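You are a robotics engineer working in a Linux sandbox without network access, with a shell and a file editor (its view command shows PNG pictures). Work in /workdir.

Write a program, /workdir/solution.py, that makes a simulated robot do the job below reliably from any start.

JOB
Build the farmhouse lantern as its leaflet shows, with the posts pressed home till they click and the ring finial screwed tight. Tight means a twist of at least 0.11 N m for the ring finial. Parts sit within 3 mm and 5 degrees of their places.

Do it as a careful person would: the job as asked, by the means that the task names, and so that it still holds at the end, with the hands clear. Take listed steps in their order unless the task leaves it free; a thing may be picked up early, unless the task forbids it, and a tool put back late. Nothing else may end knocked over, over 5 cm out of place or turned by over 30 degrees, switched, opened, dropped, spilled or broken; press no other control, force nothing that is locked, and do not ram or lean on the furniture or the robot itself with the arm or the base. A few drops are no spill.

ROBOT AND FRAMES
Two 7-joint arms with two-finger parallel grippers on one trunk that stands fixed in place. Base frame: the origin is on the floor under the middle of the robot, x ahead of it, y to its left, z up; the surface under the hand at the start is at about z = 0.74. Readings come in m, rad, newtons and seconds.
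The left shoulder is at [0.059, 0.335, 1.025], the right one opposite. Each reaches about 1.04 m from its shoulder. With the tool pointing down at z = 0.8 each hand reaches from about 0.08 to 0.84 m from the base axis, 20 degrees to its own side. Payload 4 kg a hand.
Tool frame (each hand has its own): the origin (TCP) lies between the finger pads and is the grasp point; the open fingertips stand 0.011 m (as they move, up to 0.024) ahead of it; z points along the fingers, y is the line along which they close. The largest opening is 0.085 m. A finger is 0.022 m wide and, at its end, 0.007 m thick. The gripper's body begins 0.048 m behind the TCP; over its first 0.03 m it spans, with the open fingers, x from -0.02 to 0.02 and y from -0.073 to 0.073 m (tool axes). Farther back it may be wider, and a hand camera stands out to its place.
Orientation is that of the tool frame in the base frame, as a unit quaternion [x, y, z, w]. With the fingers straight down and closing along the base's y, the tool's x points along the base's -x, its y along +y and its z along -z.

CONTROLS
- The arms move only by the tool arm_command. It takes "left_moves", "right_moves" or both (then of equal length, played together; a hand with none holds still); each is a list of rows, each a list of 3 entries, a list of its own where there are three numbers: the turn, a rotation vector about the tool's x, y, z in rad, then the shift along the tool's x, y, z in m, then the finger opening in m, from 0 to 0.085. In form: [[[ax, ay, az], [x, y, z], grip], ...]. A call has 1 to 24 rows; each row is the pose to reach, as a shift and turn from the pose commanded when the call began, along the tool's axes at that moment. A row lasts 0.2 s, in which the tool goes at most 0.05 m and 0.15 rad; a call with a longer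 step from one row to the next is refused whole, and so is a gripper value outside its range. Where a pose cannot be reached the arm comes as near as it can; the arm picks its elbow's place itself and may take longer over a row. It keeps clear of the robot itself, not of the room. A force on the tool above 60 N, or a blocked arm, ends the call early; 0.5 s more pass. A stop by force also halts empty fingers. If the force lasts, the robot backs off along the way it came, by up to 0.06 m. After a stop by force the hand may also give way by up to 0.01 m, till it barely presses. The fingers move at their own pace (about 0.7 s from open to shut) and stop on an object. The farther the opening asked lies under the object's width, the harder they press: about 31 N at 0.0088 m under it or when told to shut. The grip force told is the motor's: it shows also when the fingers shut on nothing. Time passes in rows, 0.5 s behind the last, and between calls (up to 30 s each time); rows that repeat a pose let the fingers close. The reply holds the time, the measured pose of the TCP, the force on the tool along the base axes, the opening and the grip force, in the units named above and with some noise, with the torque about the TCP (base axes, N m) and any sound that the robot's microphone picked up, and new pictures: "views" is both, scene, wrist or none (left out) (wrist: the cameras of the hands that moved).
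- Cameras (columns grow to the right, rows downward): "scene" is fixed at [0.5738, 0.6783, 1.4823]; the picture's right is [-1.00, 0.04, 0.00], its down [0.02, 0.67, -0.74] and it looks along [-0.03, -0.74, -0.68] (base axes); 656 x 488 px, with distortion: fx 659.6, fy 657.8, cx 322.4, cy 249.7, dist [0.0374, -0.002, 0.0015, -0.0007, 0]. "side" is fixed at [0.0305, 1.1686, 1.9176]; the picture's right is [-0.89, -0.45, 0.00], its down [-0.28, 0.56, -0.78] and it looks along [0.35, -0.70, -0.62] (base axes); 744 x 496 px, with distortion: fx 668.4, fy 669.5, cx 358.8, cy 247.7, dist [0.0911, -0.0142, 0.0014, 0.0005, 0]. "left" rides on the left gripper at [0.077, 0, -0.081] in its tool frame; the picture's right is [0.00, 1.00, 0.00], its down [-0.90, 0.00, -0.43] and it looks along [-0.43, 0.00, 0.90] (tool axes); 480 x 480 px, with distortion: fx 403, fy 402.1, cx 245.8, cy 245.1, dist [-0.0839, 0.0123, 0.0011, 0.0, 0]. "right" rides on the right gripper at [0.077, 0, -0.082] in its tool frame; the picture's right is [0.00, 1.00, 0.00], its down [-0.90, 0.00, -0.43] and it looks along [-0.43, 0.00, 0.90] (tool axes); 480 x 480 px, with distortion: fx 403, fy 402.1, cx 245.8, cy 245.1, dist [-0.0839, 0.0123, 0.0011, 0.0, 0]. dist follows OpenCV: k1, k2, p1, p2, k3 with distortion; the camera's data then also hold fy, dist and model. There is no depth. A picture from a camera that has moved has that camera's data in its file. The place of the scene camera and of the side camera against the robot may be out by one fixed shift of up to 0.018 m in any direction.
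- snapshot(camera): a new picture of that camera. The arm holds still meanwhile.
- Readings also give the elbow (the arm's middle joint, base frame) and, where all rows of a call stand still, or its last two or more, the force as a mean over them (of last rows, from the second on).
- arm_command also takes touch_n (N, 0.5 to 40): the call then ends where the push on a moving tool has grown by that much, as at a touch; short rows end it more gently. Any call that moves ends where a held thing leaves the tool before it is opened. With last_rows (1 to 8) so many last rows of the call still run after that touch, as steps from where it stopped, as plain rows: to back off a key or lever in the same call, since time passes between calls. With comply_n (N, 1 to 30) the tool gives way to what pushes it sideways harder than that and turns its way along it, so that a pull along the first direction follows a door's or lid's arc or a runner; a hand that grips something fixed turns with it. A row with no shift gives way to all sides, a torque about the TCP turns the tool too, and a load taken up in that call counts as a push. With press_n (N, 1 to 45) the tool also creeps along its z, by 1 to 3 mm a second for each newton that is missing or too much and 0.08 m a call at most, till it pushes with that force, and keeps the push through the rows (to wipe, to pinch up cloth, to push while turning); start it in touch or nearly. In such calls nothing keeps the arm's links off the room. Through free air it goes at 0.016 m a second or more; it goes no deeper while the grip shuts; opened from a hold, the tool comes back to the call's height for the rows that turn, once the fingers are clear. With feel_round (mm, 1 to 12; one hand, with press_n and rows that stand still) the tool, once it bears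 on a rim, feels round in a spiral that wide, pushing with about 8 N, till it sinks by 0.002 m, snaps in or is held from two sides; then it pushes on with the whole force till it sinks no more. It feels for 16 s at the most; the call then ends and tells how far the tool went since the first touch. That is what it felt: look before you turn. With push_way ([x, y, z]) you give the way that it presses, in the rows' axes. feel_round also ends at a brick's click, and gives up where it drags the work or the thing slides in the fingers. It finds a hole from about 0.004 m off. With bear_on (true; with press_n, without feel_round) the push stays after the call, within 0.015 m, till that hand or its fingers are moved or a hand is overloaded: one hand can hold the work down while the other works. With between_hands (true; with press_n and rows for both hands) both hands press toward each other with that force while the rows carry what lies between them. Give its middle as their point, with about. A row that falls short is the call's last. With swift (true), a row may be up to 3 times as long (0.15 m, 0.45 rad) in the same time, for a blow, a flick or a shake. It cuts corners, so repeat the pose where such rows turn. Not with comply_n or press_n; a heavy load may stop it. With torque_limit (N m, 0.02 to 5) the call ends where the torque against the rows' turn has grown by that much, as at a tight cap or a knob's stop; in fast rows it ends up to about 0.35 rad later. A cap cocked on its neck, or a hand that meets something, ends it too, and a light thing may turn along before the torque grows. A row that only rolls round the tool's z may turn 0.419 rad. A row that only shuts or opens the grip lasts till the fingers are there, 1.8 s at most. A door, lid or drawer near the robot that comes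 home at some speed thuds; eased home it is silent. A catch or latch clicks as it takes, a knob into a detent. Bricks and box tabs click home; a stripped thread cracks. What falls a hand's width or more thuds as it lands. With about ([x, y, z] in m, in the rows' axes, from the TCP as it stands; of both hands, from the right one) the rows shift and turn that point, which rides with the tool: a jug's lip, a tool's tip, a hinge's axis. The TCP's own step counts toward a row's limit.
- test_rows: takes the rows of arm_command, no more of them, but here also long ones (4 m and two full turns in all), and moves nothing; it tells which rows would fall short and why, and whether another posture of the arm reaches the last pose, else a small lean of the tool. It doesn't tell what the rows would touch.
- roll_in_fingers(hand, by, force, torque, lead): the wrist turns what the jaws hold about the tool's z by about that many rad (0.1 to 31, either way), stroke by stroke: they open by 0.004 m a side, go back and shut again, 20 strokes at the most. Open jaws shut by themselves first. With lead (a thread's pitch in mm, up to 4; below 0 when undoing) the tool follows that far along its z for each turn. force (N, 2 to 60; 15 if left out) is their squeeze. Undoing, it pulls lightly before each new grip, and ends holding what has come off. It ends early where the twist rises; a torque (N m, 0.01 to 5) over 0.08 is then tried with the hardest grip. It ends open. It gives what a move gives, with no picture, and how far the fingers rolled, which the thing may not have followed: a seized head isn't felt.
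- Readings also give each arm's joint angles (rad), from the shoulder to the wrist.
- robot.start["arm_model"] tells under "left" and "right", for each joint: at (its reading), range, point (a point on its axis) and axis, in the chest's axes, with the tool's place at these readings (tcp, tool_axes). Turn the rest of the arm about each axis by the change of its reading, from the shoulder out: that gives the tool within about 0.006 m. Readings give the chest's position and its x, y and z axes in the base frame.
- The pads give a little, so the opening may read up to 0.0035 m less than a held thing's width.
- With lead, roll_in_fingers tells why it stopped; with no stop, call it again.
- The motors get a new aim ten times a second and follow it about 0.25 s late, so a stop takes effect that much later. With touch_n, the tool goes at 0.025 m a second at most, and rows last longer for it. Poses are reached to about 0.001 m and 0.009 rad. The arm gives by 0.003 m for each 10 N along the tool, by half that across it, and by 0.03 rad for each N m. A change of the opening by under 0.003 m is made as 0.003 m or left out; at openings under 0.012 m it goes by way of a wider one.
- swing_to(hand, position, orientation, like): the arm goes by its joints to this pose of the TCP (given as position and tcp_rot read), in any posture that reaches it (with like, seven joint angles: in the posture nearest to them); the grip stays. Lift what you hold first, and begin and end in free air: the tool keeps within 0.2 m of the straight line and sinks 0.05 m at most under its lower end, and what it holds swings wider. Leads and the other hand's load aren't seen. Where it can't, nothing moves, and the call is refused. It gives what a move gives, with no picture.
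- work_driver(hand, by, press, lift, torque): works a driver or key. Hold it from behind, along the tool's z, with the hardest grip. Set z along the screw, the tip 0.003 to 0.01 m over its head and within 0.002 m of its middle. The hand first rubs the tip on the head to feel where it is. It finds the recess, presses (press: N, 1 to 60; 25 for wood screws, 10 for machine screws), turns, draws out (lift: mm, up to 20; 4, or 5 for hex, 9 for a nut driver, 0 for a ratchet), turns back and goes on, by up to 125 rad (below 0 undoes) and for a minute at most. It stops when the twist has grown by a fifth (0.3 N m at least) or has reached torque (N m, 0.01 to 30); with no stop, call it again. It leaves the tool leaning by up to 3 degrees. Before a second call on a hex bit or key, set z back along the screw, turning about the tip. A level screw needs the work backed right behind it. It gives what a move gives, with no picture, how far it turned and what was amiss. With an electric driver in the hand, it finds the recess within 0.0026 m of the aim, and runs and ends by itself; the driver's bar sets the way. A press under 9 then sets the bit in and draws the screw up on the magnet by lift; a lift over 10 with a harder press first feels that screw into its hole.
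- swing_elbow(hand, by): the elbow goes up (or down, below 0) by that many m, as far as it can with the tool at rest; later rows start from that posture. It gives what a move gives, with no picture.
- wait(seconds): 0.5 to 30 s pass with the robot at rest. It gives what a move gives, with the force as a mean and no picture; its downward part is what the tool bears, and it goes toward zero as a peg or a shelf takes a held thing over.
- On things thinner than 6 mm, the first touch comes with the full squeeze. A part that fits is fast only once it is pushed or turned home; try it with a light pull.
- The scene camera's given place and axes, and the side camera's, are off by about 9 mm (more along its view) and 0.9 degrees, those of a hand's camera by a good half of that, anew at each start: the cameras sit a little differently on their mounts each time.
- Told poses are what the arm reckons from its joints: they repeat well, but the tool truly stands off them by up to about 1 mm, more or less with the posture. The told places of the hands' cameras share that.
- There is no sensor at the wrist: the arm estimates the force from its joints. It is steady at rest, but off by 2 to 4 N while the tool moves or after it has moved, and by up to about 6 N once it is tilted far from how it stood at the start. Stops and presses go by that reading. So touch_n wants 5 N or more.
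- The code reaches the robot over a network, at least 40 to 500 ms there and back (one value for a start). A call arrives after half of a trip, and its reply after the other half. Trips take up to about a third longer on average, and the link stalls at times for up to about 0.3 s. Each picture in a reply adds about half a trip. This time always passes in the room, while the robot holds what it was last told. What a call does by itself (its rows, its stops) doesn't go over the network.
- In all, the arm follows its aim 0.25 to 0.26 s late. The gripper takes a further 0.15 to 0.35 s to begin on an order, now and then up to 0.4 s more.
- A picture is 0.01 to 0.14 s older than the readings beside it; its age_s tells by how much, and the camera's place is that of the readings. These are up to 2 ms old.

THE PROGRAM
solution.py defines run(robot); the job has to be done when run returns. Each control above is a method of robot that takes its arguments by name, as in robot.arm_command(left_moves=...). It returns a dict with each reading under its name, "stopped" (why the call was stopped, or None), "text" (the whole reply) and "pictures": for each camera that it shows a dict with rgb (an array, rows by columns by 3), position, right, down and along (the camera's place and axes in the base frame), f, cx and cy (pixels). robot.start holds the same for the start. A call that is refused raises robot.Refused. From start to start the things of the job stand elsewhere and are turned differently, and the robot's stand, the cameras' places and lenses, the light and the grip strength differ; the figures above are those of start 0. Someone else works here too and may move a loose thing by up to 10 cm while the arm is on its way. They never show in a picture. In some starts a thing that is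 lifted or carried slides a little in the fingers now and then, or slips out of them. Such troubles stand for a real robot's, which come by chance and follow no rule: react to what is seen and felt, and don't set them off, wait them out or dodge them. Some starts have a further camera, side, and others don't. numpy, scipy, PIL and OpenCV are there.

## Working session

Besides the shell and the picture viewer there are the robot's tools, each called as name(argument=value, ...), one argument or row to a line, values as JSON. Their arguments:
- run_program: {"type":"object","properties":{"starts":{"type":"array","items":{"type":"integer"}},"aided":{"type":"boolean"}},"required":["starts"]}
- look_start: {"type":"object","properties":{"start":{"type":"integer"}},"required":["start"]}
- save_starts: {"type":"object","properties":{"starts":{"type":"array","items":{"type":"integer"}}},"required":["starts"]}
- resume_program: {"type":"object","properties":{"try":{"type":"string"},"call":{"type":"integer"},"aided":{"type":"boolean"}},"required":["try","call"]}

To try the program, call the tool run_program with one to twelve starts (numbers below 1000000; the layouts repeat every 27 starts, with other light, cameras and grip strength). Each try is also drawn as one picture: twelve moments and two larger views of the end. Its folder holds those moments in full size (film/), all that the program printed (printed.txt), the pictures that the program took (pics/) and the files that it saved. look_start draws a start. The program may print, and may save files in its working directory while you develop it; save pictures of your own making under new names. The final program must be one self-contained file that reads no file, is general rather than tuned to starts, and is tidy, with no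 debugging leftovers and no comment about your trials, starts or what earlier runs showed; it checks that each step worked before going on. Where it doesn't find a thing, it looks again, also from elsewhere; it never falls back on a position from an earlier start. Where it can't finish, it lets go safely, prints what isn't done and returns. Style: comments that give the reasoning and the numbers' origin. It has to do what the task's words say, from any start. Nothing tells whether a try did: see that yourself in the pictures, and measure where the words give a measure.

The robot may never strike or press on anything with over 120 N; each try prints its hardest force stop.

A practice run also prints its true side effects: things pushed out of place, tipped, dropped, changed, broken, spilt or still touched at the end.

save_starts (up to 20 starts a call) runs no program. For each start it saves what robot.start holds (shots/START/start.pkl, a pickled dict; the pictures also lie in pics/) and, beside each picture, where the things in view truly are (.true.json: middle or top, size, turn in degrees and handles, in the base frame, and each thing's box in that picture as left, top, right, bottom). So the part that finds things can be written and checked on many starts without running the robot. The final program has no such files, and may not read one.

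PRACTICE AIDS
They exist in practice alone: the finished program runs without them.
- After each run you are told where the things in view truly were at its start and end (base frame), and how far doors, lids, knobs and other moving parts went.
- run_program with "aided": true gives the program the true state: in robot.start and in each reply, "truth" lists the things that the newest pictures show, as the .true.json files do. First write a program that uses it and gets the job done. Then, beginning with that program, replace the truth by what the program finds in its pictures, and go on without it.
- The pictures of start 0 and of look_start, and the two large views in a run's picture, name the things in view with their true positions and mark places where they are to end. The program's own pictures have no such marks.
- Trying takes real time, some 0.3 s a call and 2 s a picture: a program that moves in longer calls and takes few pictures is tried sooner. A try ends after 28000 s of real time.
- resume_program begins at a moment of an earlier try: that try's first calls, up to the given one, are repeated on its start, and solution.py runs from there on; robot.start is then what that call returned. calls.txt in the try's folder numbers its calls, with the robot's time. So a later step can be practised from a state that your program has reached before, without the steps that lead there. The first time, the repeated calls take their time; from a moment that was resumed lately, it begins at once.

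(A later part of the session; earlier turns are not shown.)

```bash
cd /workdir && cat src/j_job.py
```

```text
# ------------------------------------------------------------------------------------------
# The leaflet's steps
# ------------------------------------------------------------------------------------------

class Unfinished(Exception):
    """A step has failed too often."""


class Builder(Worker):
    TRIES = 8

    def __init__(self, robot):
        super().__init__(robot)
        self.seat = None          # the seat that is being filled
        self.hand = self.right    # the hand that set the last part in

    # -- trying again --

    def persist(self, what, step, *arguments, tries=TRIES):
        """Do a step; after a mishap put things in order and try again."""
        for attempt in range(tries):
            try:
                if attempt:
                    self.recover(attempt)
                result = step(*arguments)
                print(f"done: {what}")
                return result
            except Mishap as mishap:
                print(f"{what}: {mishap}")
        raise Unfinished(what)

    def check_hands(self):
        """A hand that carries nothing opens, lest it pull at what it was working on."""
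        for hand in self.hands:
            if hand.load and hand.opening < hand.load.width - 4.5 * MM:
                self.strike(hand.load)
            if not hand.load:
                hand.grip(max(hand.order, 24 * MM))

    def look_in_seat(self, views, bar):
        """A missing part may have dropped into its seat. Chance fits agree by up to 0.45, so a fit
        that poor counts only once the part has been seen nowhere else."""
        for part in self.scene.loose(self.seat.kind):
            if norm(self.seat.error(part.T)[:3, 3]) < 6 * MM:
                self.gauge_free(part, self.seat, views, 0.6)
        if self.seat.kind in self.scene.missing():
            part = Part(self.seat.kind, self.seat.T)
            self.scene.parts.append(part)
            if not self.gauge_free(part, self.seat, views, bar):
                self.scene.parts.remove(part)

    def recover(self, attempt):
        """Find out how things stand now."""
        scene = self.scene
        self.check_hands()
        if self.seat and attempt % 3 == 2:
            for part in scene.loose(self.seat.kind):
                self.strike(part)
        scene.wary = scene.base is None or bool(scene.missing())
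        for hand in self.hands:
            self.get_clear(hand)
        if self.seat is None:
            return
        views = self.find_lantern()
        self.look_in_seat(views, 0.6)
        self.search(views + self.glimpses, scene.last_seen)
        self.glimpses = []
        self.look_in_seat(views, 0.4)
        for hand in self.hands:
            if hand.load and attempt % 3 == 0:
                with suppress(NoWay):
                    self.move_aside(hand.load)

    def leave_off(self):
        """Put down what is held, and take both hands out of the way."""
        for hand in self.hands:
            try:
                self.check_hands()
                if hand.load:
                    self.move_aside(hand.load)
            except Mishap as mishap:
                print(f"putting down: {mishap}")
        for hand in self.hands:
            try:
                if hand.load:
                    hand.glide(raised(hand.T, -0.3), step=2 * MM, touch_n=TOUCH)
                    self.let_go(hand, hand.opening + 12 * MM)
                self.park(hand)
            except Mishap as mishap:
                print(f"parking: {mishap}")

    # -- parts that are set in --

    def candidates(self, seat):
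        """The loose parts for a seat. One that lies on the base is in the way of the others."""
        parts = self.scene.loose(seat.kind)
        if not parts:
            raise Mishap(f"no {seat.kind.name} is to be seen")
        return [p for p in parts if np.abs(apply(inv(self.scene.base.T), p.middle)[:2]).max() < 68 * MM] or parts

    def fetch(self, seat):
        """Get a part into a hand, in a grip in which it can be set in."""
        scene, kind = self.scene, seat.kind
        straight = kind.entry - kind.early + 3 * MM
        for _ in range(5):
            for hand in self.hands:
                plan = hand.load and hand.load.kind is kind and held_plan(scene, hand, seat.goals, straight)
                if plan:
                    return plan
                if hand.load:
                    self.move_aside(hand.load)
            parts = self.candidates(seat)
            with suppress(Askew):
                if plan := best_plan(scene, self.hands, parts, kind.grasps, seat.goals, straight):
                    self.approach(plan)
                    self.watch(plan, seat, [plan.take.back, plan.take.up, plan.leave.up, plan.leave.back])
                    self.take(plan)
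                    return plan
                if plans := kind is not FINIAL and handover_plans(scene, self.hands, parts[0], seat.goals[0], straight):
                    self.hand_over(*plans, seat)
                else:
                    self.move_aside(parts[0])
        raise Mishap(f"no hand can set the {kind.name} in")

    def bring(self, seat):
        """Fetch a part and set it into its seat, with the other hand looking on. If the part has
        slid far in the fingers on the way, the hand needs another stance."""
        for _ in range(3):
            plan = self.fetch(seat)
            hand = self.hand = plan.hand
            self.travel(hand, plan.leave.up.tools[-1], plan.leave.up.joints)
            if plan.take is None or hand.other.is_parked:
                self.watch(plan, seat, [plan.leave.up, plan.leave.back])
            self.align(plan.part, seat)
            if np.less(apart(inv(plan.part.local), plan.grasp.T), (8 * MM, 7 * DEG)).all():
                break
        self.insert(plan.part, seat)
        return plan

    def install(self, seat):
        part = next((p for p in self.scene.loose(seat.kind) if seat.holds(p.T)), None)
        if part is None:
            plan = self.bring(seat)
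            part = plan.part
            self.let_go(plan.hand, plan.leave.opening)
            if not self.gauge_free(part, seat, [plan.hand.look(), plan.hand.other.look()]):
                self.lose(part, f"the {part.kind.name} isn't at its seat")
            if not seat.holds(part.T):
                raise Mishap(f"the {part.kind.name} doesn't sit right")
        self.count_in(part, seat)
        return part

    def fit_part(self, what, kind, anchor, offset):
        self.seat = Seat(kind, anchor, offset)
        return self.persist(what, self.install, self.seat)

    def centre_wreath(self, wreath):
        """The wreath lands anywhere in its play, which is as wide as the job allows. If it lies
        far to one side, push it in with the side of the shut fingers."""
        base = self.scene.base
        seat = Seat(WREATH, base, np.eye(4))
        for _ in range(3):
            off = (wreath.T - base.T)[:3, 3] * [1, 1, 0]
            if norm(off) < 1.4 * MM:
                return
            # The wreath's radius and half a finger's width, with the fingertips 3 mm over the base.
            there = base.T[:3, 3] + unit(off) * (45 + 11) * MM + (3 * MM + fingertip(0)) * Z
            away = unit(off) * (norm(off) + 4 * MM)
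            turns = np.array([(side, skew) for side in (0, 180) for skew in (0, 10, -10)])
            tools = [tool_pose(there + away, heading(off) + (side + skew) * DEG, 0.0) for side, skew in turns]
            hand = self.reach_in(tools, np.abs(turns[:, 1]) / 10, 0.0, self.hand)
            start = hand.aim
            hand.glide(shift(-away) @ start, step=1 * MM, touch_n=TOUCH)
            hand.glide(start, step=4 * MM)
            self.get_clear(hand)
            hand.grip(WIDE_OPEN)
            self.gauge_free(wreath, seat, [hand.look(), hand.other.look()])
            self.count_in(wreath, seat)

    def press_home(self, post, clicks):
        """A post slides in the fingers before its catch takes, so push on its top with the
        fingertips, astride the dowel. The hand leans a little, so that a known edge of the
        tips bears, and that edge goes over the post's axis; more lean makes the wrist give."""
        if self.line.clicks > clicks:
            return
        top, opening = apply(post.T, (POST_LENGTH + 4) * MM * Z), 12 * MM
        turns = np.array([(yaw, lean) for yaw in range(-90, 91, 15) for lean in (3, 6, 9, 12, 16)])
        tools = [tool_pose(top, yaw * DEG, lean * DEG) @ shift(9.5 * MM, 0, -fingertip(opening)) for yaw, lean in turns]
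        hand = self.reach_in(tools, (turns[:, 1] / 6) ** 2, opening, self.hand)
        above = hand.aim
        touched = hand.glide(raised(above, -16 * MM), step=1 * MM, touch_n=TOUCH)
        for force in (26, 38):
            # The catch takes at about 16 N. The post has 2 mm to go; a hand that went further has slid off.
            if touched and self.line.clicks == clicks and hand.T[2, 3] > above[2, 3] - 9 * MM:
                hand.press(force, rows=8)
        hand.glide(raised(hand.T, 45 * MM), step=10 * MM)
        if self.line.clicks == clicks:
            raise Mishap("the post doesn't click")

    # -- the finial --

    ROUND_RING = 60 * MM     # an opening that clears the ring, which is 43 mm across
    STROKE_END = 100 * DEG   # of the wrist's roll, whose ends are at 175 degrees either way
    # The twist reads -0.1 to 0.25 N m while the finial runs free, so 0.42 is at least 0.17 N m: well
    # over the 0.11 asked for, and well under the 0.8 that the thread bears. The loose lantern would
    # turn along at 0.2 N m; pressed onto the board with 25 N it holds about 0.7.
    TIGHT, HOLD_DOWN = 0.42, 25

    def clear_round_base(self):
        """Move what lies so near the base that no hand could get at it once the lantern is up."""
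        scene = self.scene
        lantern = Body([Solid(box(68, 68, -24, POST_LENGTH + 20), box(25, 25, 200, 220))], scene.base.T)
        bodies = scene.obstacles(*scene.parts) + [lantern]
        for part in [p for p in scene.parts if p.kind in (ROOF, DISC, FINIAL)]:
            sites = (Site(hand, part.kind, part.kind.grasps, part.T, 20 * MM, bodies) for hand in self.hands)
            stances = (site.best(g) for site in sites for g in range(len(site.grasps)))
            if part.host or not any(stance and stance.cost < 6 for stance in stances):
                self.move_aside(part)

    def straddle(self, finial, seat):
        """Lower open fingers over the ring, with the other hand looking on from the side. Returns the first."""
        sites = [Site(hand, FINIAL, ASTRIDE, finial.T, 0.0, self.scene.obstacles(finial), cant=2) for hand in self.hands]
        plans = [Plan(site.hand, finial, grasp, site.best(g), site.best(g)) for site in sites for g, grasp in enumerate(ASTRIDE) if site.best(g)]
        plan = min(plans, key=lambda plan: plan.take.cost, default=None)
        if plan is None:
            raise Mishap("no hand reaches the ring from above")
        self.approach(plan)
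        self.watch(plan, seat, [plan.take.back])
        if plan.hand.glide(plan.take.back.tools[0], step=5 * MM, touch_n=TOUCH + 2):
            raise Mishap("the fingers met something on the way to the ring")
        return plan.hand

    def look_at_ring(self, hand, finial, seat):
        """Open, roll the wrist back by half a turn, and see how the ring stands."""
        hand.grip(self.ROUND_RING)
        hand.note_aim(None)
        if hand.rolled > 25 * DEG:
            hand.roll(-np.pi, 20 * DEG)
        caught = seat.to_go(finial.T) < seat.CAUGHT
        if not (self.gauge_free(finial, seat, [hand.look(), hand.other.look()]) and seat.holds(finial.T)):
            if caught:
                raise Mishap("the finial can't be made out")
            self.lose(finial, "the finial doesn't stand on the stud")

    @staticmethod
    def square_up(hand, finial, seat, higher):
        """Set the fingers square to the ring. Their tips would be only 1.8 mm over its foot, so a little higher."""
        tool = min((seat.home(finial.T) @ grasp.T for grasp in ASTRIDE), key=lambda T: apart(T, hand.T)[1])
        hand.glide(hand.eased(raised(tool, higher), finial.middle, 8 * DEG), step=4 * MM, turn_step=0.14)

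    def stands_firm(self, hand):
        """The twist reads too unsteadily in a move, so turn on in small steps and read it at rest.
        From its seat the finial takes 18 degrees to come tight."""
        hand.press(self.HOLD_DOWN)
        for _ in range(6):
            if hand.twist < self.TIGHT:
                hand.roll(4 * DEG, 2 * DEG, press_n=self.HOLD_DOWN)
        return hand.twist >= self.TIGHT

    def wring(self, hand, force):
        """Grip the ring, bear down and turn to the end of the stroke. True if it came tight before."""
        hand.grip(0.0)
        if not 4 * MM < hand.opening < 10 * MM:
            raise Mishap("the fingers didn't shut on the ring")
        hand.press(force)
        tight, limit = False, 0.3 if force == self.HOLD_DOWN else 0.45
        for _ in range(5):
            if hand.rolled < self.STROKE_END - 2 * DEG and not tight:
                stopped = hand.roll(min(self.STROKE_END - hand.rolled, 120 * DEG), 5 * DEG, press_n=force, torque_limit=limit)
                tight = (stopped or hand.twist > limit) and self.stands_firm(hand)
        # A light press, so that the fingers don't dive when they open. It leaves the commanded pose 5 mm deep.
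        hand.press(7)
        hand.grip(self.ROUND_RING)
        hand.play([raised(hand.aim, 5 * MM)])
        return tight

    def screw_on(self, seat):
        """Half a turn at a time. The thread is started under a light push. While the finial runs
        free, the fingers stay 12 mm apart and drive the ring like a fork, which puts no side load
        on the loose roof. For the last two strokes or so they grip it and hold the lantern down."""
        finial = (self.scene.fitted(FINIAL) or [self.install(seat)])[0]
        hand = self.straddle(finial, seat)
        self.look_at_ring(hand, finial, seat)
        to_go = seat.LENGTH
        for stroke in range(24):
            to_go = min(to_go, seat.to_go(finial.T))
            caught, forked = to_go < seat.CAUGHT, 1.2 * MM < to_go < seat.CAUGHT
            self.square_up(hand, finial, seat, (3 if forked else 1) * MM)
            start, lag, tight = hand.rolled, 13 * DEG * forked, False   # the ring's play in the fork
            if forked:
                hand.grip(12 * MM)
                hand.roll(self.STROKE_END - start, 12 * DEG)
            else:
                tight = self.wring(hand, self.HOLD_DOWN if caught else 7 if stroke < 4 else 15)
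            to_go -= caught * seat.LEAD * max(hand.rolled - start - lag, 0.0) / (2 * np.pi)
            yaw = yaw_of(inv(seat.T) @ hand.T @ inv(ASTRIDE[0].T)) + lag
            finial.local = inv(self.scene.base.T) @ seat.T @ upright((max(to_go, 0.0) - seat.LENGTH) * Z, yaw)
            self.look_at_ring(hand, finial, seat)
            if tight and seat.to_go(finial.T) > 1.8 * MM:
                raise Mishap("the finial jams before it is down on the disc")
            if tight:
                self.get_clear(hand)
                return
        raise Mishap("the finial isn't tight")

    def build(self):
        self.persist("finding the parts", self.survey)
        base = self.scene.base
        holder = self.fit_part("candle holder", HOLDER, base, shift(-12 * MM * Z))
        wreath = self.fit_part("wreath", WREATH, holder, shift(12 * MM * Z))
        self.persist("centring the wreath", self.centre_wreath, wreath)
        self.fit_part("candle", CANDLE, holder, shift(4 * MM * Z))
        with suppress(Unfinished):
            self.persist("making room round the base", self.clear_round_base, tries=3)
        # Far ones first, so that no hand has to reach over what stands already.
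        for number, (x, y) in enumerate(CORNERS, 1):
            clicks = self.line.clicks
            post = self.fit_part(f"post {number}", POST, base, shift(x * MM, y * MM, 0))
            self.persist(f"pressing post {number} home", self.press_home, post, clicks)
        for number, side in enumerate((0, -90, 90, 180), 1):
            self.fit_part(f"panel {number}", PANEL, base, turn(side * DEG * Z) @ shift(PITCH * MM * X))
        frame = self.fit_part("top frame", FRAME, base, shift(POST_LENGTH * MM * Z))
        roof = self.fit_part("roof", ROOF, frame, shift(4 * MM * Z))
        self.fit_part("disc", DISC, roof, shift(DISC_SEAT * MM * Z))
        self.seat = Thread(FINIAL, roof, shift(((DISC_SEAT + 10) * MM + Thread.LENGTH) * Z))
        self.persist("ring finial", self.screw_on, self.seat)


def run(robot):
    builder = Builder(robot)
    try:
        builder.build()
        print("The lantern is built.")
    except Unfinished as step:
        print(f"Not done: {step}, and the steps after it.")
    builder.leave_off()
```

```bash
cd /workdir && cat src/i_work.py; cat dev/wrap.py
```

```text
# ------------------------------------------------------------------------------------------
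# Getting about, looking round, taking and leaving parts
# ------------------------------------------------------------------------------------------

TOUCH = 6   # N; the force estimate wanders by up to 4 N in a move


class Worker:
    """Both hands and what they know of the table."""

    def __init__(self, robot):
        self.line = Robot(robot)
        self.hands = self.left, self.right = self.line.hands
        self.scene = Scene(table_height=0.74)
        self.glimpses = []   # close views in which a part wasn't where it was thought to be
        self.first_views = [hand.view(hand.lens) for hand in self.hands]

    # -- moving --

    def space(self, hand, others=None, opening=None):
        """The room of a hand. others stands for the other arm, if that is not to be taken as it is."""
        load = hand.load and Body(hand.load.kind.shape.solids, hand.load.local)
        bodies = self.scene.obstacles(hand.load) + (hand.other.bodies(20 * MM) if others is None else others)
        return Space(hand, Room(bodies), hand.opening if opening is None else opening, load)

    def get_clear(self, hand):
        """Draw a hand out of a tight place: straight up with a load, else as best it goes."""
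        space = self.space(hand, hand.other.bodies())
        if space.gap(hand.T, hand.joints) > CLEAR - 5 * MM:
            return
        back = -hand.T[:3, 2]
        pivot = apply(hand.load.T, hand.load.kind.feet.mean(0)) if hand.load else None
        ways = [space.way_out(hand.T, hand.joints, direction, pivot, worst=-np.inf)
                for direction in ([Z] if hand.load else [back, Z, unit(back + Z)])]
        way = max(filter(None, ways), key=lambda way: way.gap, default=None)
        hand.play(way.tools[1:] if way else [raised(hand.T, k * 10 * MM) for k in range(1, 9)])

    def travel(self, hand, tool, joints, make_room=True):
        """Bring a hand to a pose in the clear, parking the other one if that is in the way."""
        for attempt in range(4):
            self.get_clear(hand)
            route = self.space(hand).route(hand.joints, joints)
            if make_room and (route is None or attempt == 2):
                self.park(hand.other)
                route = self.space(hand).route(hand.joints, joints)
            if route is None:
                break
            if len(route) == 1 and np.abs(joints - hand.joints).max() < 0.25:
                hand.glide(tool)
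            else:
                all(hand.swing_to(T, via) for T, via in zip([*hand.forward(route)[1][:-1], tool], route))
            if np.less(apart(hand.T, tool), (8 * MM, 3 * DEG)).all():
                return
        raise NoWay(f"the {hand.name} hand has no clear way")

    def park(self, hand):
        if not hand.is_parked:
            self.travel(hand, hand.forward(hand.parked)[1][0], hand.parked, make_room=False)

    def reach_in(self, tools, costs, opening, favourite):
        """Lower the empty fingers of the hand that can do it best to one of these poses. Returns that hand."""
        choices = [(cost + (hand is not favourite), tool, joints, hand) for hand in self.hands
                   for cost, tool, joints in self.reachable(hand, tools, costs)]
        for _, tool, joints, hand in sorted(choices, key=lambda choice: choice[0]):
            way = self.space(hand, [], opening).way_out(tool, joints, Z, worst=0.5 * MM)
            if way:
                self.get_clear(hand)
                hand.grip(opening)
                if self.space(hand, opening=opening).way_out(tool, joints, Z, worst=way.gap - 0.1 * MM) is None:
                    self.park(hand.other)
                self.travel(hand, way.tools[-1], way.joints)
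                if hand.glide(tool, step=4 * MM, touch_n=TOUCH):
                    raise Mishap("the fingers met something on their way down")
                return hand
        raise Mishap("no hand reaches there")

    @staticmethod
    def reachable(hand, tools, costs):
        """Those of the poses that a hand reaches, with their joint angles and whole cost, cheapest first."""
        joints, strains = hand.postures(np.array(tools)[:, None])
        costs = strains + costs + 0.15 * np.abs(joints[:, 0] - hand.joints).max(1)
        return [(costs[k], tools[k], joints[k, 0]) for k in np.argsort(costs) if np.isfinite(costs[k])]

    # -- looking round --

    def see(self, target, distance=0.45, yaw=0, lean=25, hand=None):
        """A view of a point from about this side, by default with the free hand on its side; [] if there is none."""
        hand = hand or (self.left if target[1] > self.scene.board[1, 3] + 0.05 else self.right)
        hand = hand.other if hand.load else hand
        changes = np.array([(d, y, n) for d in (0, 1, 2) for y in (-2, -1, 0, 1, 2) for n in (-1, 0, 1, 2)])
        tools = [hand.aimed(target, distance + 0.05 * d, (yaw + 20 * y) * DEG, (lean + 10 * n) * DEG) for d, y, n in changes]
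        space = self.space(hand, others=[], opening=WIDE_OPEN)
        clear = (choice for choice in self.reachable(hand, tools, (changes ** 2).sum(1)) if space.gap(*choice[1:]) >= CLEAR)
        for _, tool, joints in islice(clear, 0, 12, 4):
            if self.post(hand, tool, joints):
                return [hand.look()]
        return []

    def post(self, hand, tool, joints, make_room=True):
        """Bring a free hand to a place from which it is to look. False if it can't get there."""
        self.get_clear(hand)
        hand.grip(WIDE_OPEN)
        try:
            self.travel(hand, tool, joints, make_room)
        except NoWay:
            return False
        return True

    def sweeps(self, near=None):
        """Views of the table, a few at a time, each lot from other sides than the last. The cameras
        take in 0.5 m from a height of 0.45 m."""
        if near is not None:
            yield self.see(np.array([*near[:2], self.scene.board[2, 3]]), 0.4)
        for x, yaw, lean in ((0, 0, 25), (-0.12, 40, 35), (0.08, -40, 45)):
            yield sum((self.see(apply(self.scene.board, (x, y, 0)), 0.45, yaw, lean) for y in (-0.32, -0.05, 0.25)), [])

    def survey(self):
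        """Find the base, calibrate the cameras on it, and find the other parts."""
        scene = self.scene
        views = list(self.first_views)
        scene.parts, scene.base = [], None
        for wide in self.sweeps():
            if found := scene.seek(BASE, wide, scene.LIKELY):
                break
        else:
            raise Mishap("the base is not to be seen")
        scene.base = Part(BASE, found[0])
        scene.parts.append(scene.base)
        for hand in self.hands[::-1]:
            for yaw, lean in ((-70, 55), (20, 10)):
                views += self.see(scene.base.T[:3, 3], 0.33, hand.side * yaw, lean, hand)
        if scene.calibrate(wide + views) < 0.5:
            raise Mishap("the views of the base disagree")
        scene.find_board(wide + views)
        scene.take_stock(wide)
        self.search()
        scene.stands = [Body(STANDS[p.kind], p.T) for p in scene.loose() if p.kind in STANDS and tilt_of(p.T) < 5 * DEG]

    def search(self, views=(), near=None):
        """Look for the missing parts, from more and more sides. Meanwhile the hands keep high."""
        scene, views, sweeps = self.scene, list(views), self.sweeps(near)
        while scene.missing() and (lot := next(sweeps, None)) is not None:
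            views += lot
            for part in scene.loose():
                if any(scene.gone(part, view) for view in lot):
                    scene.parts.remove(part)
            scene.take_stock(views, fallen=True)
        scene.take_stock(views, [scene.POSSIBLE], fallen=True)
        scene.wary = False

    def find_lantern(self):
        """Look at the lantern from two sides and follow it, if it has been moved. Returns the views."""
        scene = self.scene
        target = scene.base.T[:3, 3] + 0.05 * Z
        views = self.see(target, 0.4, -50, 50) + self.see(target, 0.4, 50, 50)
        if not (scene.follow_lantern(views) or scene.follow_lantern(views + self.see(target, 0.55, 0, 15))):
            raise Mishap("the lantern is not to be seen")
        return views

    def strike(self, part):
        """Strike a part from the scene, to be looked for again."""
        self.scene.last_seen = part.middle
        self.scene.parts.remove(part)
        if part.host in self.hands:
            part.host.load = None

    def lose(self, part, why):
        """Give up a try at a part. Unless it is held, where it lies is now in doubt."""
        if part.host not in self.hands:
            self.strike(part)
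        raise Mishap(why)

    def check_on(self, part, view):
        """Bring a loose part's pose up to date, and make sure that the others in view lie as they did."""
        scene = self.scene
        T, edges, _ = scene.refine_askew(part.kind, part.T, [view], [part], spread=2.5 * MM)
        if edges < 0.3 or edges < 0.55 and verdict(scene.scans([view], part.kind, part), part.kind.shape, T)[0] < 0.5:
            self.glimpses = [view]
            self.lose(part, f"the {part.kind.name} is no longer where it was")
        part.local = T
        for other in scene.loose():
            if other is not part and scene.gone(other, view):
                self.lose(other, f"the {other.kind.name} is no longer where it was")

    # -- taking --

    def approach(self, plan):
        self.get_clear(plan.hand)
        plan.hand.grip(plan.take.opening)
        self.travel(plan.hand, plan.take.back.tools[-1], plan.take.back.joints, make_room=plan.part.host not in self.hands)

    def close_on(self, plan, look):
        """Close in on a part and shut the fingers, looking again on the way, since someone may move it."""
        hand, part, grasp = plan.hand, plan.part, plan.grasp

        def square():
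            return part.kind.nearest(part.T, plan.take.T) @ grasp.T

        def miss(why):
            hand.shunned.append(hand.joints)
            hand.grip(plan.take.opening)
            self.lose(part, f"the fingers {why} the {part.kind.name}")

        for back in (42 * MM, 0, 0):
            look()
            tool = hand.eased(backed(square(), back), part.T[:3, 3], part.kind.cant)
            if apart(hand.T, tool)[0] > 1 * MM and hand.glide(tool, step=5 * MM, touch_n=TOUCH + 2):
                break
        # Round a flat part the fingertips come within 1 mm of the board, and may touch it.
        if back or apart(hand.T, tool)[0] > 2.2 * MM:
            miss("met something on the way to")
        hand.grip(0.0)
        if not grasp.width - 3.5 * MM < hand.opening < grasp.width + 3 * MM:
            miss("didn't shut on")
        # The pads have centred and squared the part; along them it stays where it was.
        off = to_six(inv(hand.T) @ square())
        part.host, part.local, part.width = hand, from_six(off * [0, 1, 0, 1, 0, 1]) @ inv(grasp.T), hand.opening
        hand.load = part

    def take(self, plan):
        part = plan.part

        def look():
            self.check_on(part, plan.hand.look())
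            if apart(part.kind.nearest(part.T, plan.take.T), plan.take.T)[1] > 9 * DEG:
                raise Askew(f"the {part.kind.name} lies otherwise than it seemed from afar")

        self.close_on(plan, look)
        self.get_clear(plan.hand)

    def hand_over(self, first, second, seat):
        """Lift a part with one hand and pass it to the other."""
        giver, part = first.hand, first.part

        def look():
            part.local = self.gauge_held(part, seat, [giver.look(), giver.other.look()]).grip

        self.approach(first)
        self.take(first)
        self.park(second.hand)
        self.travel(giver, first.leave.up.tools[-1], first.leave.up.joints)
        self.approach(second)
        self.close_on(second, look)
        giver.load = None
        giver.grip(first.leave.opening)
        giver.glide(backed(giver.T, 70 * MM), step=8 * MM)
        self.park(giver)

    def aside_plan(self, part):
        """A plan to put a part on a bare spot of the board, upright if a hand can manage that."""
        scene, kind = self.scene, part.kind
        for side in sorted((-0.22, 0.0, 0.22), key=lambda side: abs(side - part.T[1, 3] + scene.board[1, 3])):
            spots = [spot for view in self.see(apply(scene.board, (-0.03, side, 0))) for spot in scene.bare_spots(view)]
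            for poses in kind.on_board:
                goals = [scene.resting(kind, shift(spot) @ T @ shift(-kind.shape.middle)) for spot in spots for T in poses]
                plan = held_plan(scene, part.host, goals, 10 * MM) if part.host else best_plan(scene, self.hands, [part], kind.lifts, goals, 10 * MM)
                if plan:
                    return plan
        raise NoWay(f"the {kind.name} can't be put on a bare spot")

    def move_aside(self, part):
        """Put a part, held or not, on a bare spot of the board."""
        plan = self.aside_plan(part)
        hand = plan.hand
        if not part.host:
            self.approach(plan)
            self.take(plan)
        self.travel(hand, plan.leave.up.tools[-1], plan.leave.up.joints)
        down = plan.leave.T @ inv(part.local)
        if not hand.glide(raised(down, 4 * MM), step=2.5 * MM, touch_n=TOUCH):
            hand.glide(raised(down, -2 * MM), step=1 * MM, touch_n=TOUCH)
        self.let_go(hand, plan.leave.opening)
        part.local = plan.leave.T
        self.check_on(part, hand.look())

    # -- setting in --

    def viewpoint(self, plan, seat, ways):
        """Where the free hand sees best how the part meets its seat, out of the way of these moves."""
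        hand, observer, kind = plan.hand, plan.hand.other, seat.kind
        passing = [body for way in ways for T in way.tools[::6] + way.tools[-1:]
                   for body in hand.limbs(way.joints, T, plan.leave.opening, 20 * MM)]
        passing += [Body(kind.shape.solids, T @ inv(plan.grasp.T)) for T in plan.leave.up.tools[::5]]
        passing += [Body(ROLLING_HAND, plan.leave.up.tools[0], 20 * MM)] * (plan.part.host is self.scene.base)
        space = self.space(observer, passing, WIDE_OPEN)
        over = raised(plan.leave.T, kind.entry - kind.early + 3 * MM)
        target, held = apply(over, kind.feet.mean(0)), over @ plan.grasp.T
        screens = hand.limbs(plan.leave.up.joints, held, plan.grasp.width)
        own = View(hand.lens, [held, hand.mount], [Body(finger_solids(int(plan.grasp.width / MM)), held)])
        gauge = Gauge(self.scene, seat, plan.part, (held, inv(plan.grasp.T)))
        tools = [observer.aimed(target, distance, yaw * DEG, lean * DEG)
                 for distance in (0.2, 0.27, 0.35) for yaw in range(-120, 121, 20) for lean in (55, 75, 95)]
        best, least = None, np.inf
        for cost, tool, joints in self.reachable(observer, [observer.T] + tools, np.r_[-0.5, np.zeros(len(tools))]):
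            if cost < min(least - 2, 6) and space.gap(tool, joints) >= CLEAR:
                side = View(observer.lens, [tool, observer.mount], screens + [Body(finger_solids(85), tool)])
                cost += gauge.doubt([own, side]) / (0.03 * MM) + gauge.doubt([side]) / (0.6 * MM)
                if cost < least:
                    best, least = (tool, joints), cost
        return best

    def watch(self, plan, seat, ways):
        """Post the free hand beside the seat, or park it if it can't stand anywhere there."""
        observer = plan.hand.other
        for _ in range(3):
            viewpoint = self.viewpoint(plan, seat, ways)
            if viewpoint and (apart(viewpoint[0], observer.T)[0] < 2 * MM or self.post(observer, *viewpoint, make_room=False)):
                return
            if viewpoint:
                observer.shunned.append(viewpoint[1])
        self.park(observer)

    def gauge_held(self, part, seat, views):
        """Measure how a held part sits in the fingers. True fits agree by 0.55 to 1, false ones by
        less. Most parts stay as they were taken, so a fit that has slid must be clearly better;
        only the finial rolls readily, which takes its foot a long way."""
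        corners, far = part.kind.shape.corners, (20 if part.kind is FINIAL else 2.5) * MM

        def gauge(grip, reach):
            return Gauge(self.scene, seat, part, (views[0].chain[0], grip)).measure(views, reach)

        def merit(fitted):
            slide = norm(apply(fitted.grip, corners) - apply(part.local, corners)).max()
            return fitted.agreement - 0.4 * (1 - fitted.agreement) * ramp(slide, far / 2, far)

        best = max(gauge(part.local, 2.5), gauge(part.local, 7), key=merit)
        if best.agreement < 0.9:
            slid = max((gauge(grip, 4) for grip in slid_grips(views, part, part.local, 5)), key=merit)
            if merit(slid) > merit(best) + 0.02:
                best = gauge(slid.grip, 3)
        if best.agreement < 0.35:
            raise Mishap(f"the {part.kind.name} isn't in the fingers as it was")
        return best

    def align(self, part, seat):
        """Measure a held part against its seat."""
        views, before = [part.host.look(), part.host.other.look()], self.scene.base.T
        gauge = self.gauge_held(part, seat, views)
        if gauge.lantern < 0.75 and self.scene.follow_lantern(views):
            gauge = self.gauge_held(part, seat, views)
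        if gauge.lantern < 0.55 or apart(before, self.scene.base.T)[0] > 15 * MM:
            raise Mishap("the lantern is no longer where it was")
        gauge.adopt()

    def holding(self, part, seat, height):
        """The tool pose that holds a part so high over its seat."""
        goal = raised(seat.home(part.T), height)
        return part.host.eased(goal @ inv(part.local), apply(goal, part.kind.feet.mean(0)), 20 * DEG)

    def height(self, part, seat):
        return seat.error(part.T)[2, 3]

    def lower(self, part, seat, end):
        """Move a held part along its seat's axis. True if it touched something."""
        start = self.height(part, seat)
        heights = np.linspace(start, end, int(abs(start - end) / (5 * MM)) + 2)[1:]
        return part.host.glide(*[self.holding(part, seat, height) for height in heights], touch_n=TOUCH)

    def seated(self, part, seat, entries):
        """Whether a held part is nearer to its seat than to the rim. After a touch the hand gives way by
        up to 2 mm. The finial has only 1.1 mm to go, so if it ends alike time and again, that is its seat."""
        kind = part.kind
        leeway = 0.3 * MM * max(entries - 1, 0) * (kind is FINIAL)
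        return self.height(part, seat) < kind.early + min(0.55 * (kind.entry - kind.early), 4.2 * MM) + leeway

    def sink(self, part, seat, aside):
        """Lower a part from just over the rim till it touches: slowly past the rim and onto the seat.
        Arm and pads give by 1 mm for each newton, so the way goes on for 6 mm and more beyond either.
        It is one call, since a touch counts from the call's start."""
        kind = part.kind
        past = kind.entry - 6 * MM
        heights = np.r_[np.linspace(kind.entry + 0.5 * MM, past, 6), np.arange(past, 3 * MM, -20 * MM)[1:], np.arange(min(3 * MM, past), -9 * MM, -1.5 * MM)]
        heights = np.unique(heights.clip(kind.early or None, np.inf))[::-1]
        part.host.play([shift(aside * (height >= past)) @ self.holding(part, seat, height) for height in heights], touch_n=TOUCH)

    def insert(self, part, seat):
        """Each entry meets the rim with its own chance error, so a second one mostly goes in where the
        first didn't; they spiral outward, since the measure itself may be 1.5 mm off. The part may
        slide in the fingers at a touch, so only a new measure tells whether it is in."""
        hand, over, clicks = part.host, part.kind.entry + 4 * MM, self.line.clicks
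        hand.glide(self.holding(part, seat, self.height(part, seat)), step=5 * MM)
        self.lower(part, seat, over)
        for attempt in range(10):
            self.align(part, seat)
            if self.seated(part, seat, attempt) or self.line.clicks > clicks:
                return
            if self.height(part, seat) < over - 3 * MM:
                self.lower(part, seat, over)
            aside = 0.55 * MM * np.sqrt(attempt) * level(2.4 * attempt + yaw_of(seat.T))
            hand.glide(shift(aside) @ self.holding(part, seat, over - 2 * MM), step=2 * MM)
            self.sink(part, seat, aside)
        if not seat.holds(part.T):
            raise Mishap(f"the {part.kind.name} doesn't go in")

    def let_go(self, hand, opening):
        """Open, and draw back along the fingers."""
        hand.load.pass_to(None)
        hand.load = None
        hand.grip(opening)
        self.get_clear(hand)

    def gauge_free(self, part, seat, views, bar=0.4):
        """Measure a part that stands at or near its seat. False if it isn't there."""
        def measure():
            gauges = [Gauge(self.scene, seat, part, near=part.T).measure(views, 2.5)]
            for T in seat.guesses(part.T):
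                gauges.append(Gauge(self.scene, seat, part, near=T).measure(views, 6))
                # False fits agree by 0.5 at most; the more guesses have failed, the less is asked.
                if max(gauge.agreement for gauge in gauges) > 0.67 - 0.01 * len(gauges):
                    break
            return max(gauges, key=lambda gauge: gauge.agreement)

        best = measure()
        if best.lantern < 0.75 and self.scene.follow_lantern(views):
            best = measure()
        # The edges round an empty seat can look like the part's, but its colour is missing.
        found = best.agreement > bar and self.scene.coloured(part, product(best.chains[part]), views)
        if found:
            best.adopt()
        return found

    def count_in(self, part, seat):
        """From now on a part that sits right goes with the base."""
        T = part.T
        part.host, part.anchor, part.place = self.scene.base, seat.anchor, inv(seat.anchor.T) @ seat.home(T)
        part.settle(T)


# ---- development wrapper: records replies, logs inner results ----
import pickle as _pk, time as _tm, traceback as _tb, builtins as _bi
np.set_printoptions(precision=2, suppress=True, linewidth=200)
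_LOG = []; _STATE = {'t': 0, 'n': 0, 'truth': {}, 'pic': 0}
def _six(T): s = to_six(T); return np.r_[s[:3] / DEG, s[3:] / MM]
_LINES = []
def print(*a):
    line = ' '.join([f"[{_STATE['n']} {_STATE['t']:.0f}s]"] + [str(x) for x in a]); _LINES.append(line)
    if _STATE.get('echo'): _bi.print(line)
_TRUE = {'base':'lantern base','candle holder':'candle holder','wreath':'boxwood candle ring','candle':'pillar candle','post':'corner post','panel':'cross panel','top frame':'top frame','roof':'lantern roof','disc':'roof disc','ring finial':'ring finial'}
def _vs(kind, T):
    L = _STATE['truth'].get(_TRUE[kind.name])
    if not L: return ''
    c = apply(T, kind.shape.middle); t = min(L, key=lambda t: norm(np.array(t['centre']) - c))
    return f"vs truth {np.round((c - t['centre']) * 1000, 1)} tilt {tilt_of(T) / DEG:.1f}/{t['tilt']}"
class _Rec:
    def __init__(s, robot):
        s._r = robot; s.start = robot.start; s.Refused = robot.Refused; s._keep('start', {}, robot.start)
    def _keep(s, name, kw, r):
        _STATE['t'] = r.get('t', _STATE['t'])
        if 'truth' in r:
            t = r['truth']; t = t['things'] if isinstance(t, dict) else t; seen = {}
            for k in t: seen.setdefault(k['name'], []).append(k)
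            _STATE['truth'] = seen
        c = dict(r)
        c['pictures'] = {n: {**p, 'rgb': None} for n, p in (r.get('pictures') or {}).items()}
        _LOG.append((name, kw, c))
    def __getattr__(s, name):
        def f(**kw):
            _STATE['n'] += 1
            try: r = getattr(s._r, name)(**kw)
            except s.Refused as e:
                _LOG.append((name, kw, str(e))); raise
            s._keep(name, kw, r)
            odd = [l for l in r['text'].split('\n') if l.startswith('heard') or 'reach' in l]
            if r.get('stopped') or odd:
                h = kw.get('hand') or ('left' if 'left_moves' in kw else 'right')
                print('    ', name, h, (r.get('stopped') or '')[:50], odd or '', 'F', r.get(h + '_force'))
            return r
        return f
def _after(cls, name, say):
    old = getattr(cls, name)
    def new(self, *a, **k):
        t = _tm.process_time(); r = old(self, *a, **k); m = say(self, r, _tm.process_time() - t, *a, **k)
        if m: print('    ', name, m)
        return r
    setattr(cls, name, new)
def _desc(T): return f"lean {angle_between(T[:3,2],-Z)/DEG:.0f} cam {heading(T[:3,0])/DEG:.0f} at {T[:3,3]}"
_after(Scene, 'calibrate', lambda s, r, t, v: f"{r:.2f} {_vs(BASE, s.base.T)} yaw {yaw_of(s.base.T)/DEG:.2f}")
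_after(Scene, 'seek', lambda s, r, t, kind, *a, **k: f"{kind.name} {len(r)} {t:.1f}s " + '; '.join(f'{apply(T, kind.shape.middle)} tilt {tilt_of(T) / DEG:.0f} ' + _vs(kind, T) for T in r))
_after(Scene, 'strays', lambda s, r, t, kind, v: f"{kind.name} {len(v)} views {t:.0f}s " + '; '.join(f'colour {c:.2f} edges {e:.2f} at {apply(T, kind.shape.middle)} tilt {tilt_of(T) / DEG:.0f} ' + _vs(kind, T) for c, e, T in r))
_after(Scene, 'refine_askew', lambda s, r, t, kind, T, v, but=(), spread=None: spread and f"{kind.name} edges {r[1]:.2f} colour {np.round(verdict(s.scans(v, kind, *but), kind.shape, r[0]), 2)} moved {_six(inv(T) @ r[0])} {_vs(kind, r[0])}")
_after(Worker, 'gauge_held', lambda s, r, t, p, *a: f"{p.kind.name} agree {r.agreement:.2f} lantern {r.lantern:.2f} slid {_six(r.grip @ inv(p.local))} base {_six(inv(s.scene.base.T) @ r.base.T)[2:]} {t:.1f}s")
_after(Gauge, 'measure', lambda s, r, t, v, re: _STATE.update(last=f"agree {s.agreement:.2f} lantern {s.lantern:.2f} base {_six(inv(s.scene.base.T) @ s.base.T)[2:]}"))
def _feet(p, seat):
    G = seat.home(p.T); d = (apply(p.T, p.kind.feet) - apply(G, p.kind.feet)) * 1000
    return f"feet {d[np.argmax(norm(d[:, :2]))]} turn {rotvec(inv(G) @ p.T) / DEG}"
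_after(Worker, 'align', lambda s, r, t, p, seat, **k: _feet(p, seat) + ' ' + _vs(p.kind, p.T))
_after(Worker, 'sink', lambda s, r, t, p, seat, a: _feet(p, seat))
_after(Worker, 'viewpoint', lambda s, r, t, plan, *a: f"{plan.hand.other.name} {_desc(r[0]) if r else None} {t:.1f}s")
_after(Worker, 'approach', lambda s, r, t, plan: f"{plan.hand.name} take {_desc(plan.take.back.tools[0])} | leave {_desc(plan.leave.T @ plan.grasp.T)}")
_after(Worker, 'take', lambda s, r, t, plan: f"width {plan.part.width * 1000:.1f} in hand {_six(plan.part.local @ plan.grasp.T)}")
_after(Hand, 'swing_to', lambda s, r, t, T, q: (not r or np.abs(s.joints - q).max() > 0.25 or apart(s.T, T)[0] > 0.003) and f"{s.name} {r} posture off {s.joints - q} pose {_six(inv(T) @ s.T)}")
_after(Worker, 'gauge_free', lambda s, r, t, p, seat, *v: f"{p.kind.name} {r} {_STATE['last']} error {_six(seat.error(p.T))} " + (f"to go {seat.to_go(p.T) * 1000:.2f} yaw {yaw_of(p.T) / DEG:.0f} " if p.kind is FINIAL else '') + _vs(p.kind, p.T))
_after(Worker, 'reach_in', lambda s, r, t, *a: f"{r.name} {_desc(r.T)}")
_after(Worker, 'move_aside', lambda s, r, t, p: f"{p.kind.name} to {p.T[:3, 3]} {_vs(p.kind, p.T)}")
_after(Scene, 'follow_lantern', lambda s, r, t, v: f"{r} {_vs(BASE, s.base.T)} {t:.1f}s")
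_after(Hand, 'roll', lambda s, r, t, a, step, **k: f"{a / DEG:.0f} {k or ''} -> {r} at {s.rolled / DEG:.0f} z {s.T[2, 3] * 1000:.1f} F {s.reading('force')} M {s.reading('moment')} open {s.opening * 1000:.1f}")
_after(Hand, 'press', lambda s, r, t, f, **k: f"{f} at {s.T[:3, 3] * 1000} F {s.reading('force')} M {s.reading('moment')}")
_SNAPS = []
def _snap(W, tag, part=None, seat=None, **more):
    sc = W.scene; P = sc.parts
    def ix(p): return P.index(p) if p in P else None
    seat = seat or getattr(W, 'seat', None)
    _SNAPS.append(dict(tag=tag, n=_STATE['n'], board=sc.board.copy(), wary=sc.wary, base=ix(sc.base), part=ix(part), more=more,
        parts=[(p.kind.name, p.host and (p.host.name if p.host in W.hands else 'base'), p.local.copy(), p.width) for p in P],
        stands=[(next(k.name for k, v in STANDS.items() if v is b.solids), b.T) for b in sc.stands],
        seat=seat and (seat.kind.name, ix(seat.anchor), seat.offset), mounts=[h.mount.copy() for h in W.hands], orders=[h.order for h in W.hands]))
def _before(cls, name, do):
    old = getattr(cls, name)
    def new(self, *a, **k):
        do(self, *a, **k); return old(self, *a, **k)
    setattr(cls, name, new)
_before(Worker, 'gauge_held', lambda W, p, seat, *a, **k: _snap(W, 'held', p, seat))
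_before(Worker, 'gauge_free', lambda W, p, seat, v, *a, **k: _snap(W, 'free', p, seat))
_before(Worker, 'check_on', lambda W, p, v: _snap(W, 'check', p))
_before(Worker, 'find_lantern', lambda W: _snap(W, 'lantern'))
_before(Worker, 'move_aside', lambda W, p, *a, **k: _snap(W, 'aside', p))
_before(Builder, 'fetch', lambda W, seat: _snap(W, 'fetch', None, seat))
_before(Builder, 'recover', lambda W, a: _snap(W, 'recover'))
_run = run
def run(robot):
    try: _run(_Rec(robot))
    except Exception: _LINES.append(_tb.format_exc()); _bi.print(_tb.format_exc()[-200:])
    finally:
        if not _STATE.get('offline'):
            _pk.dump(_LOG, open('log.pkl', 'wb')); _pk.dump(_SNAPS, open('snaps.pkl', 'wb')); open('log.txt', 'w').write('\n'.join(_LINES) + '\n')
            _bi.print('mishaps', sum('     ' not in l and 'done:' not in l for l in _LINES), '|', _LINES[-1][:100])
```

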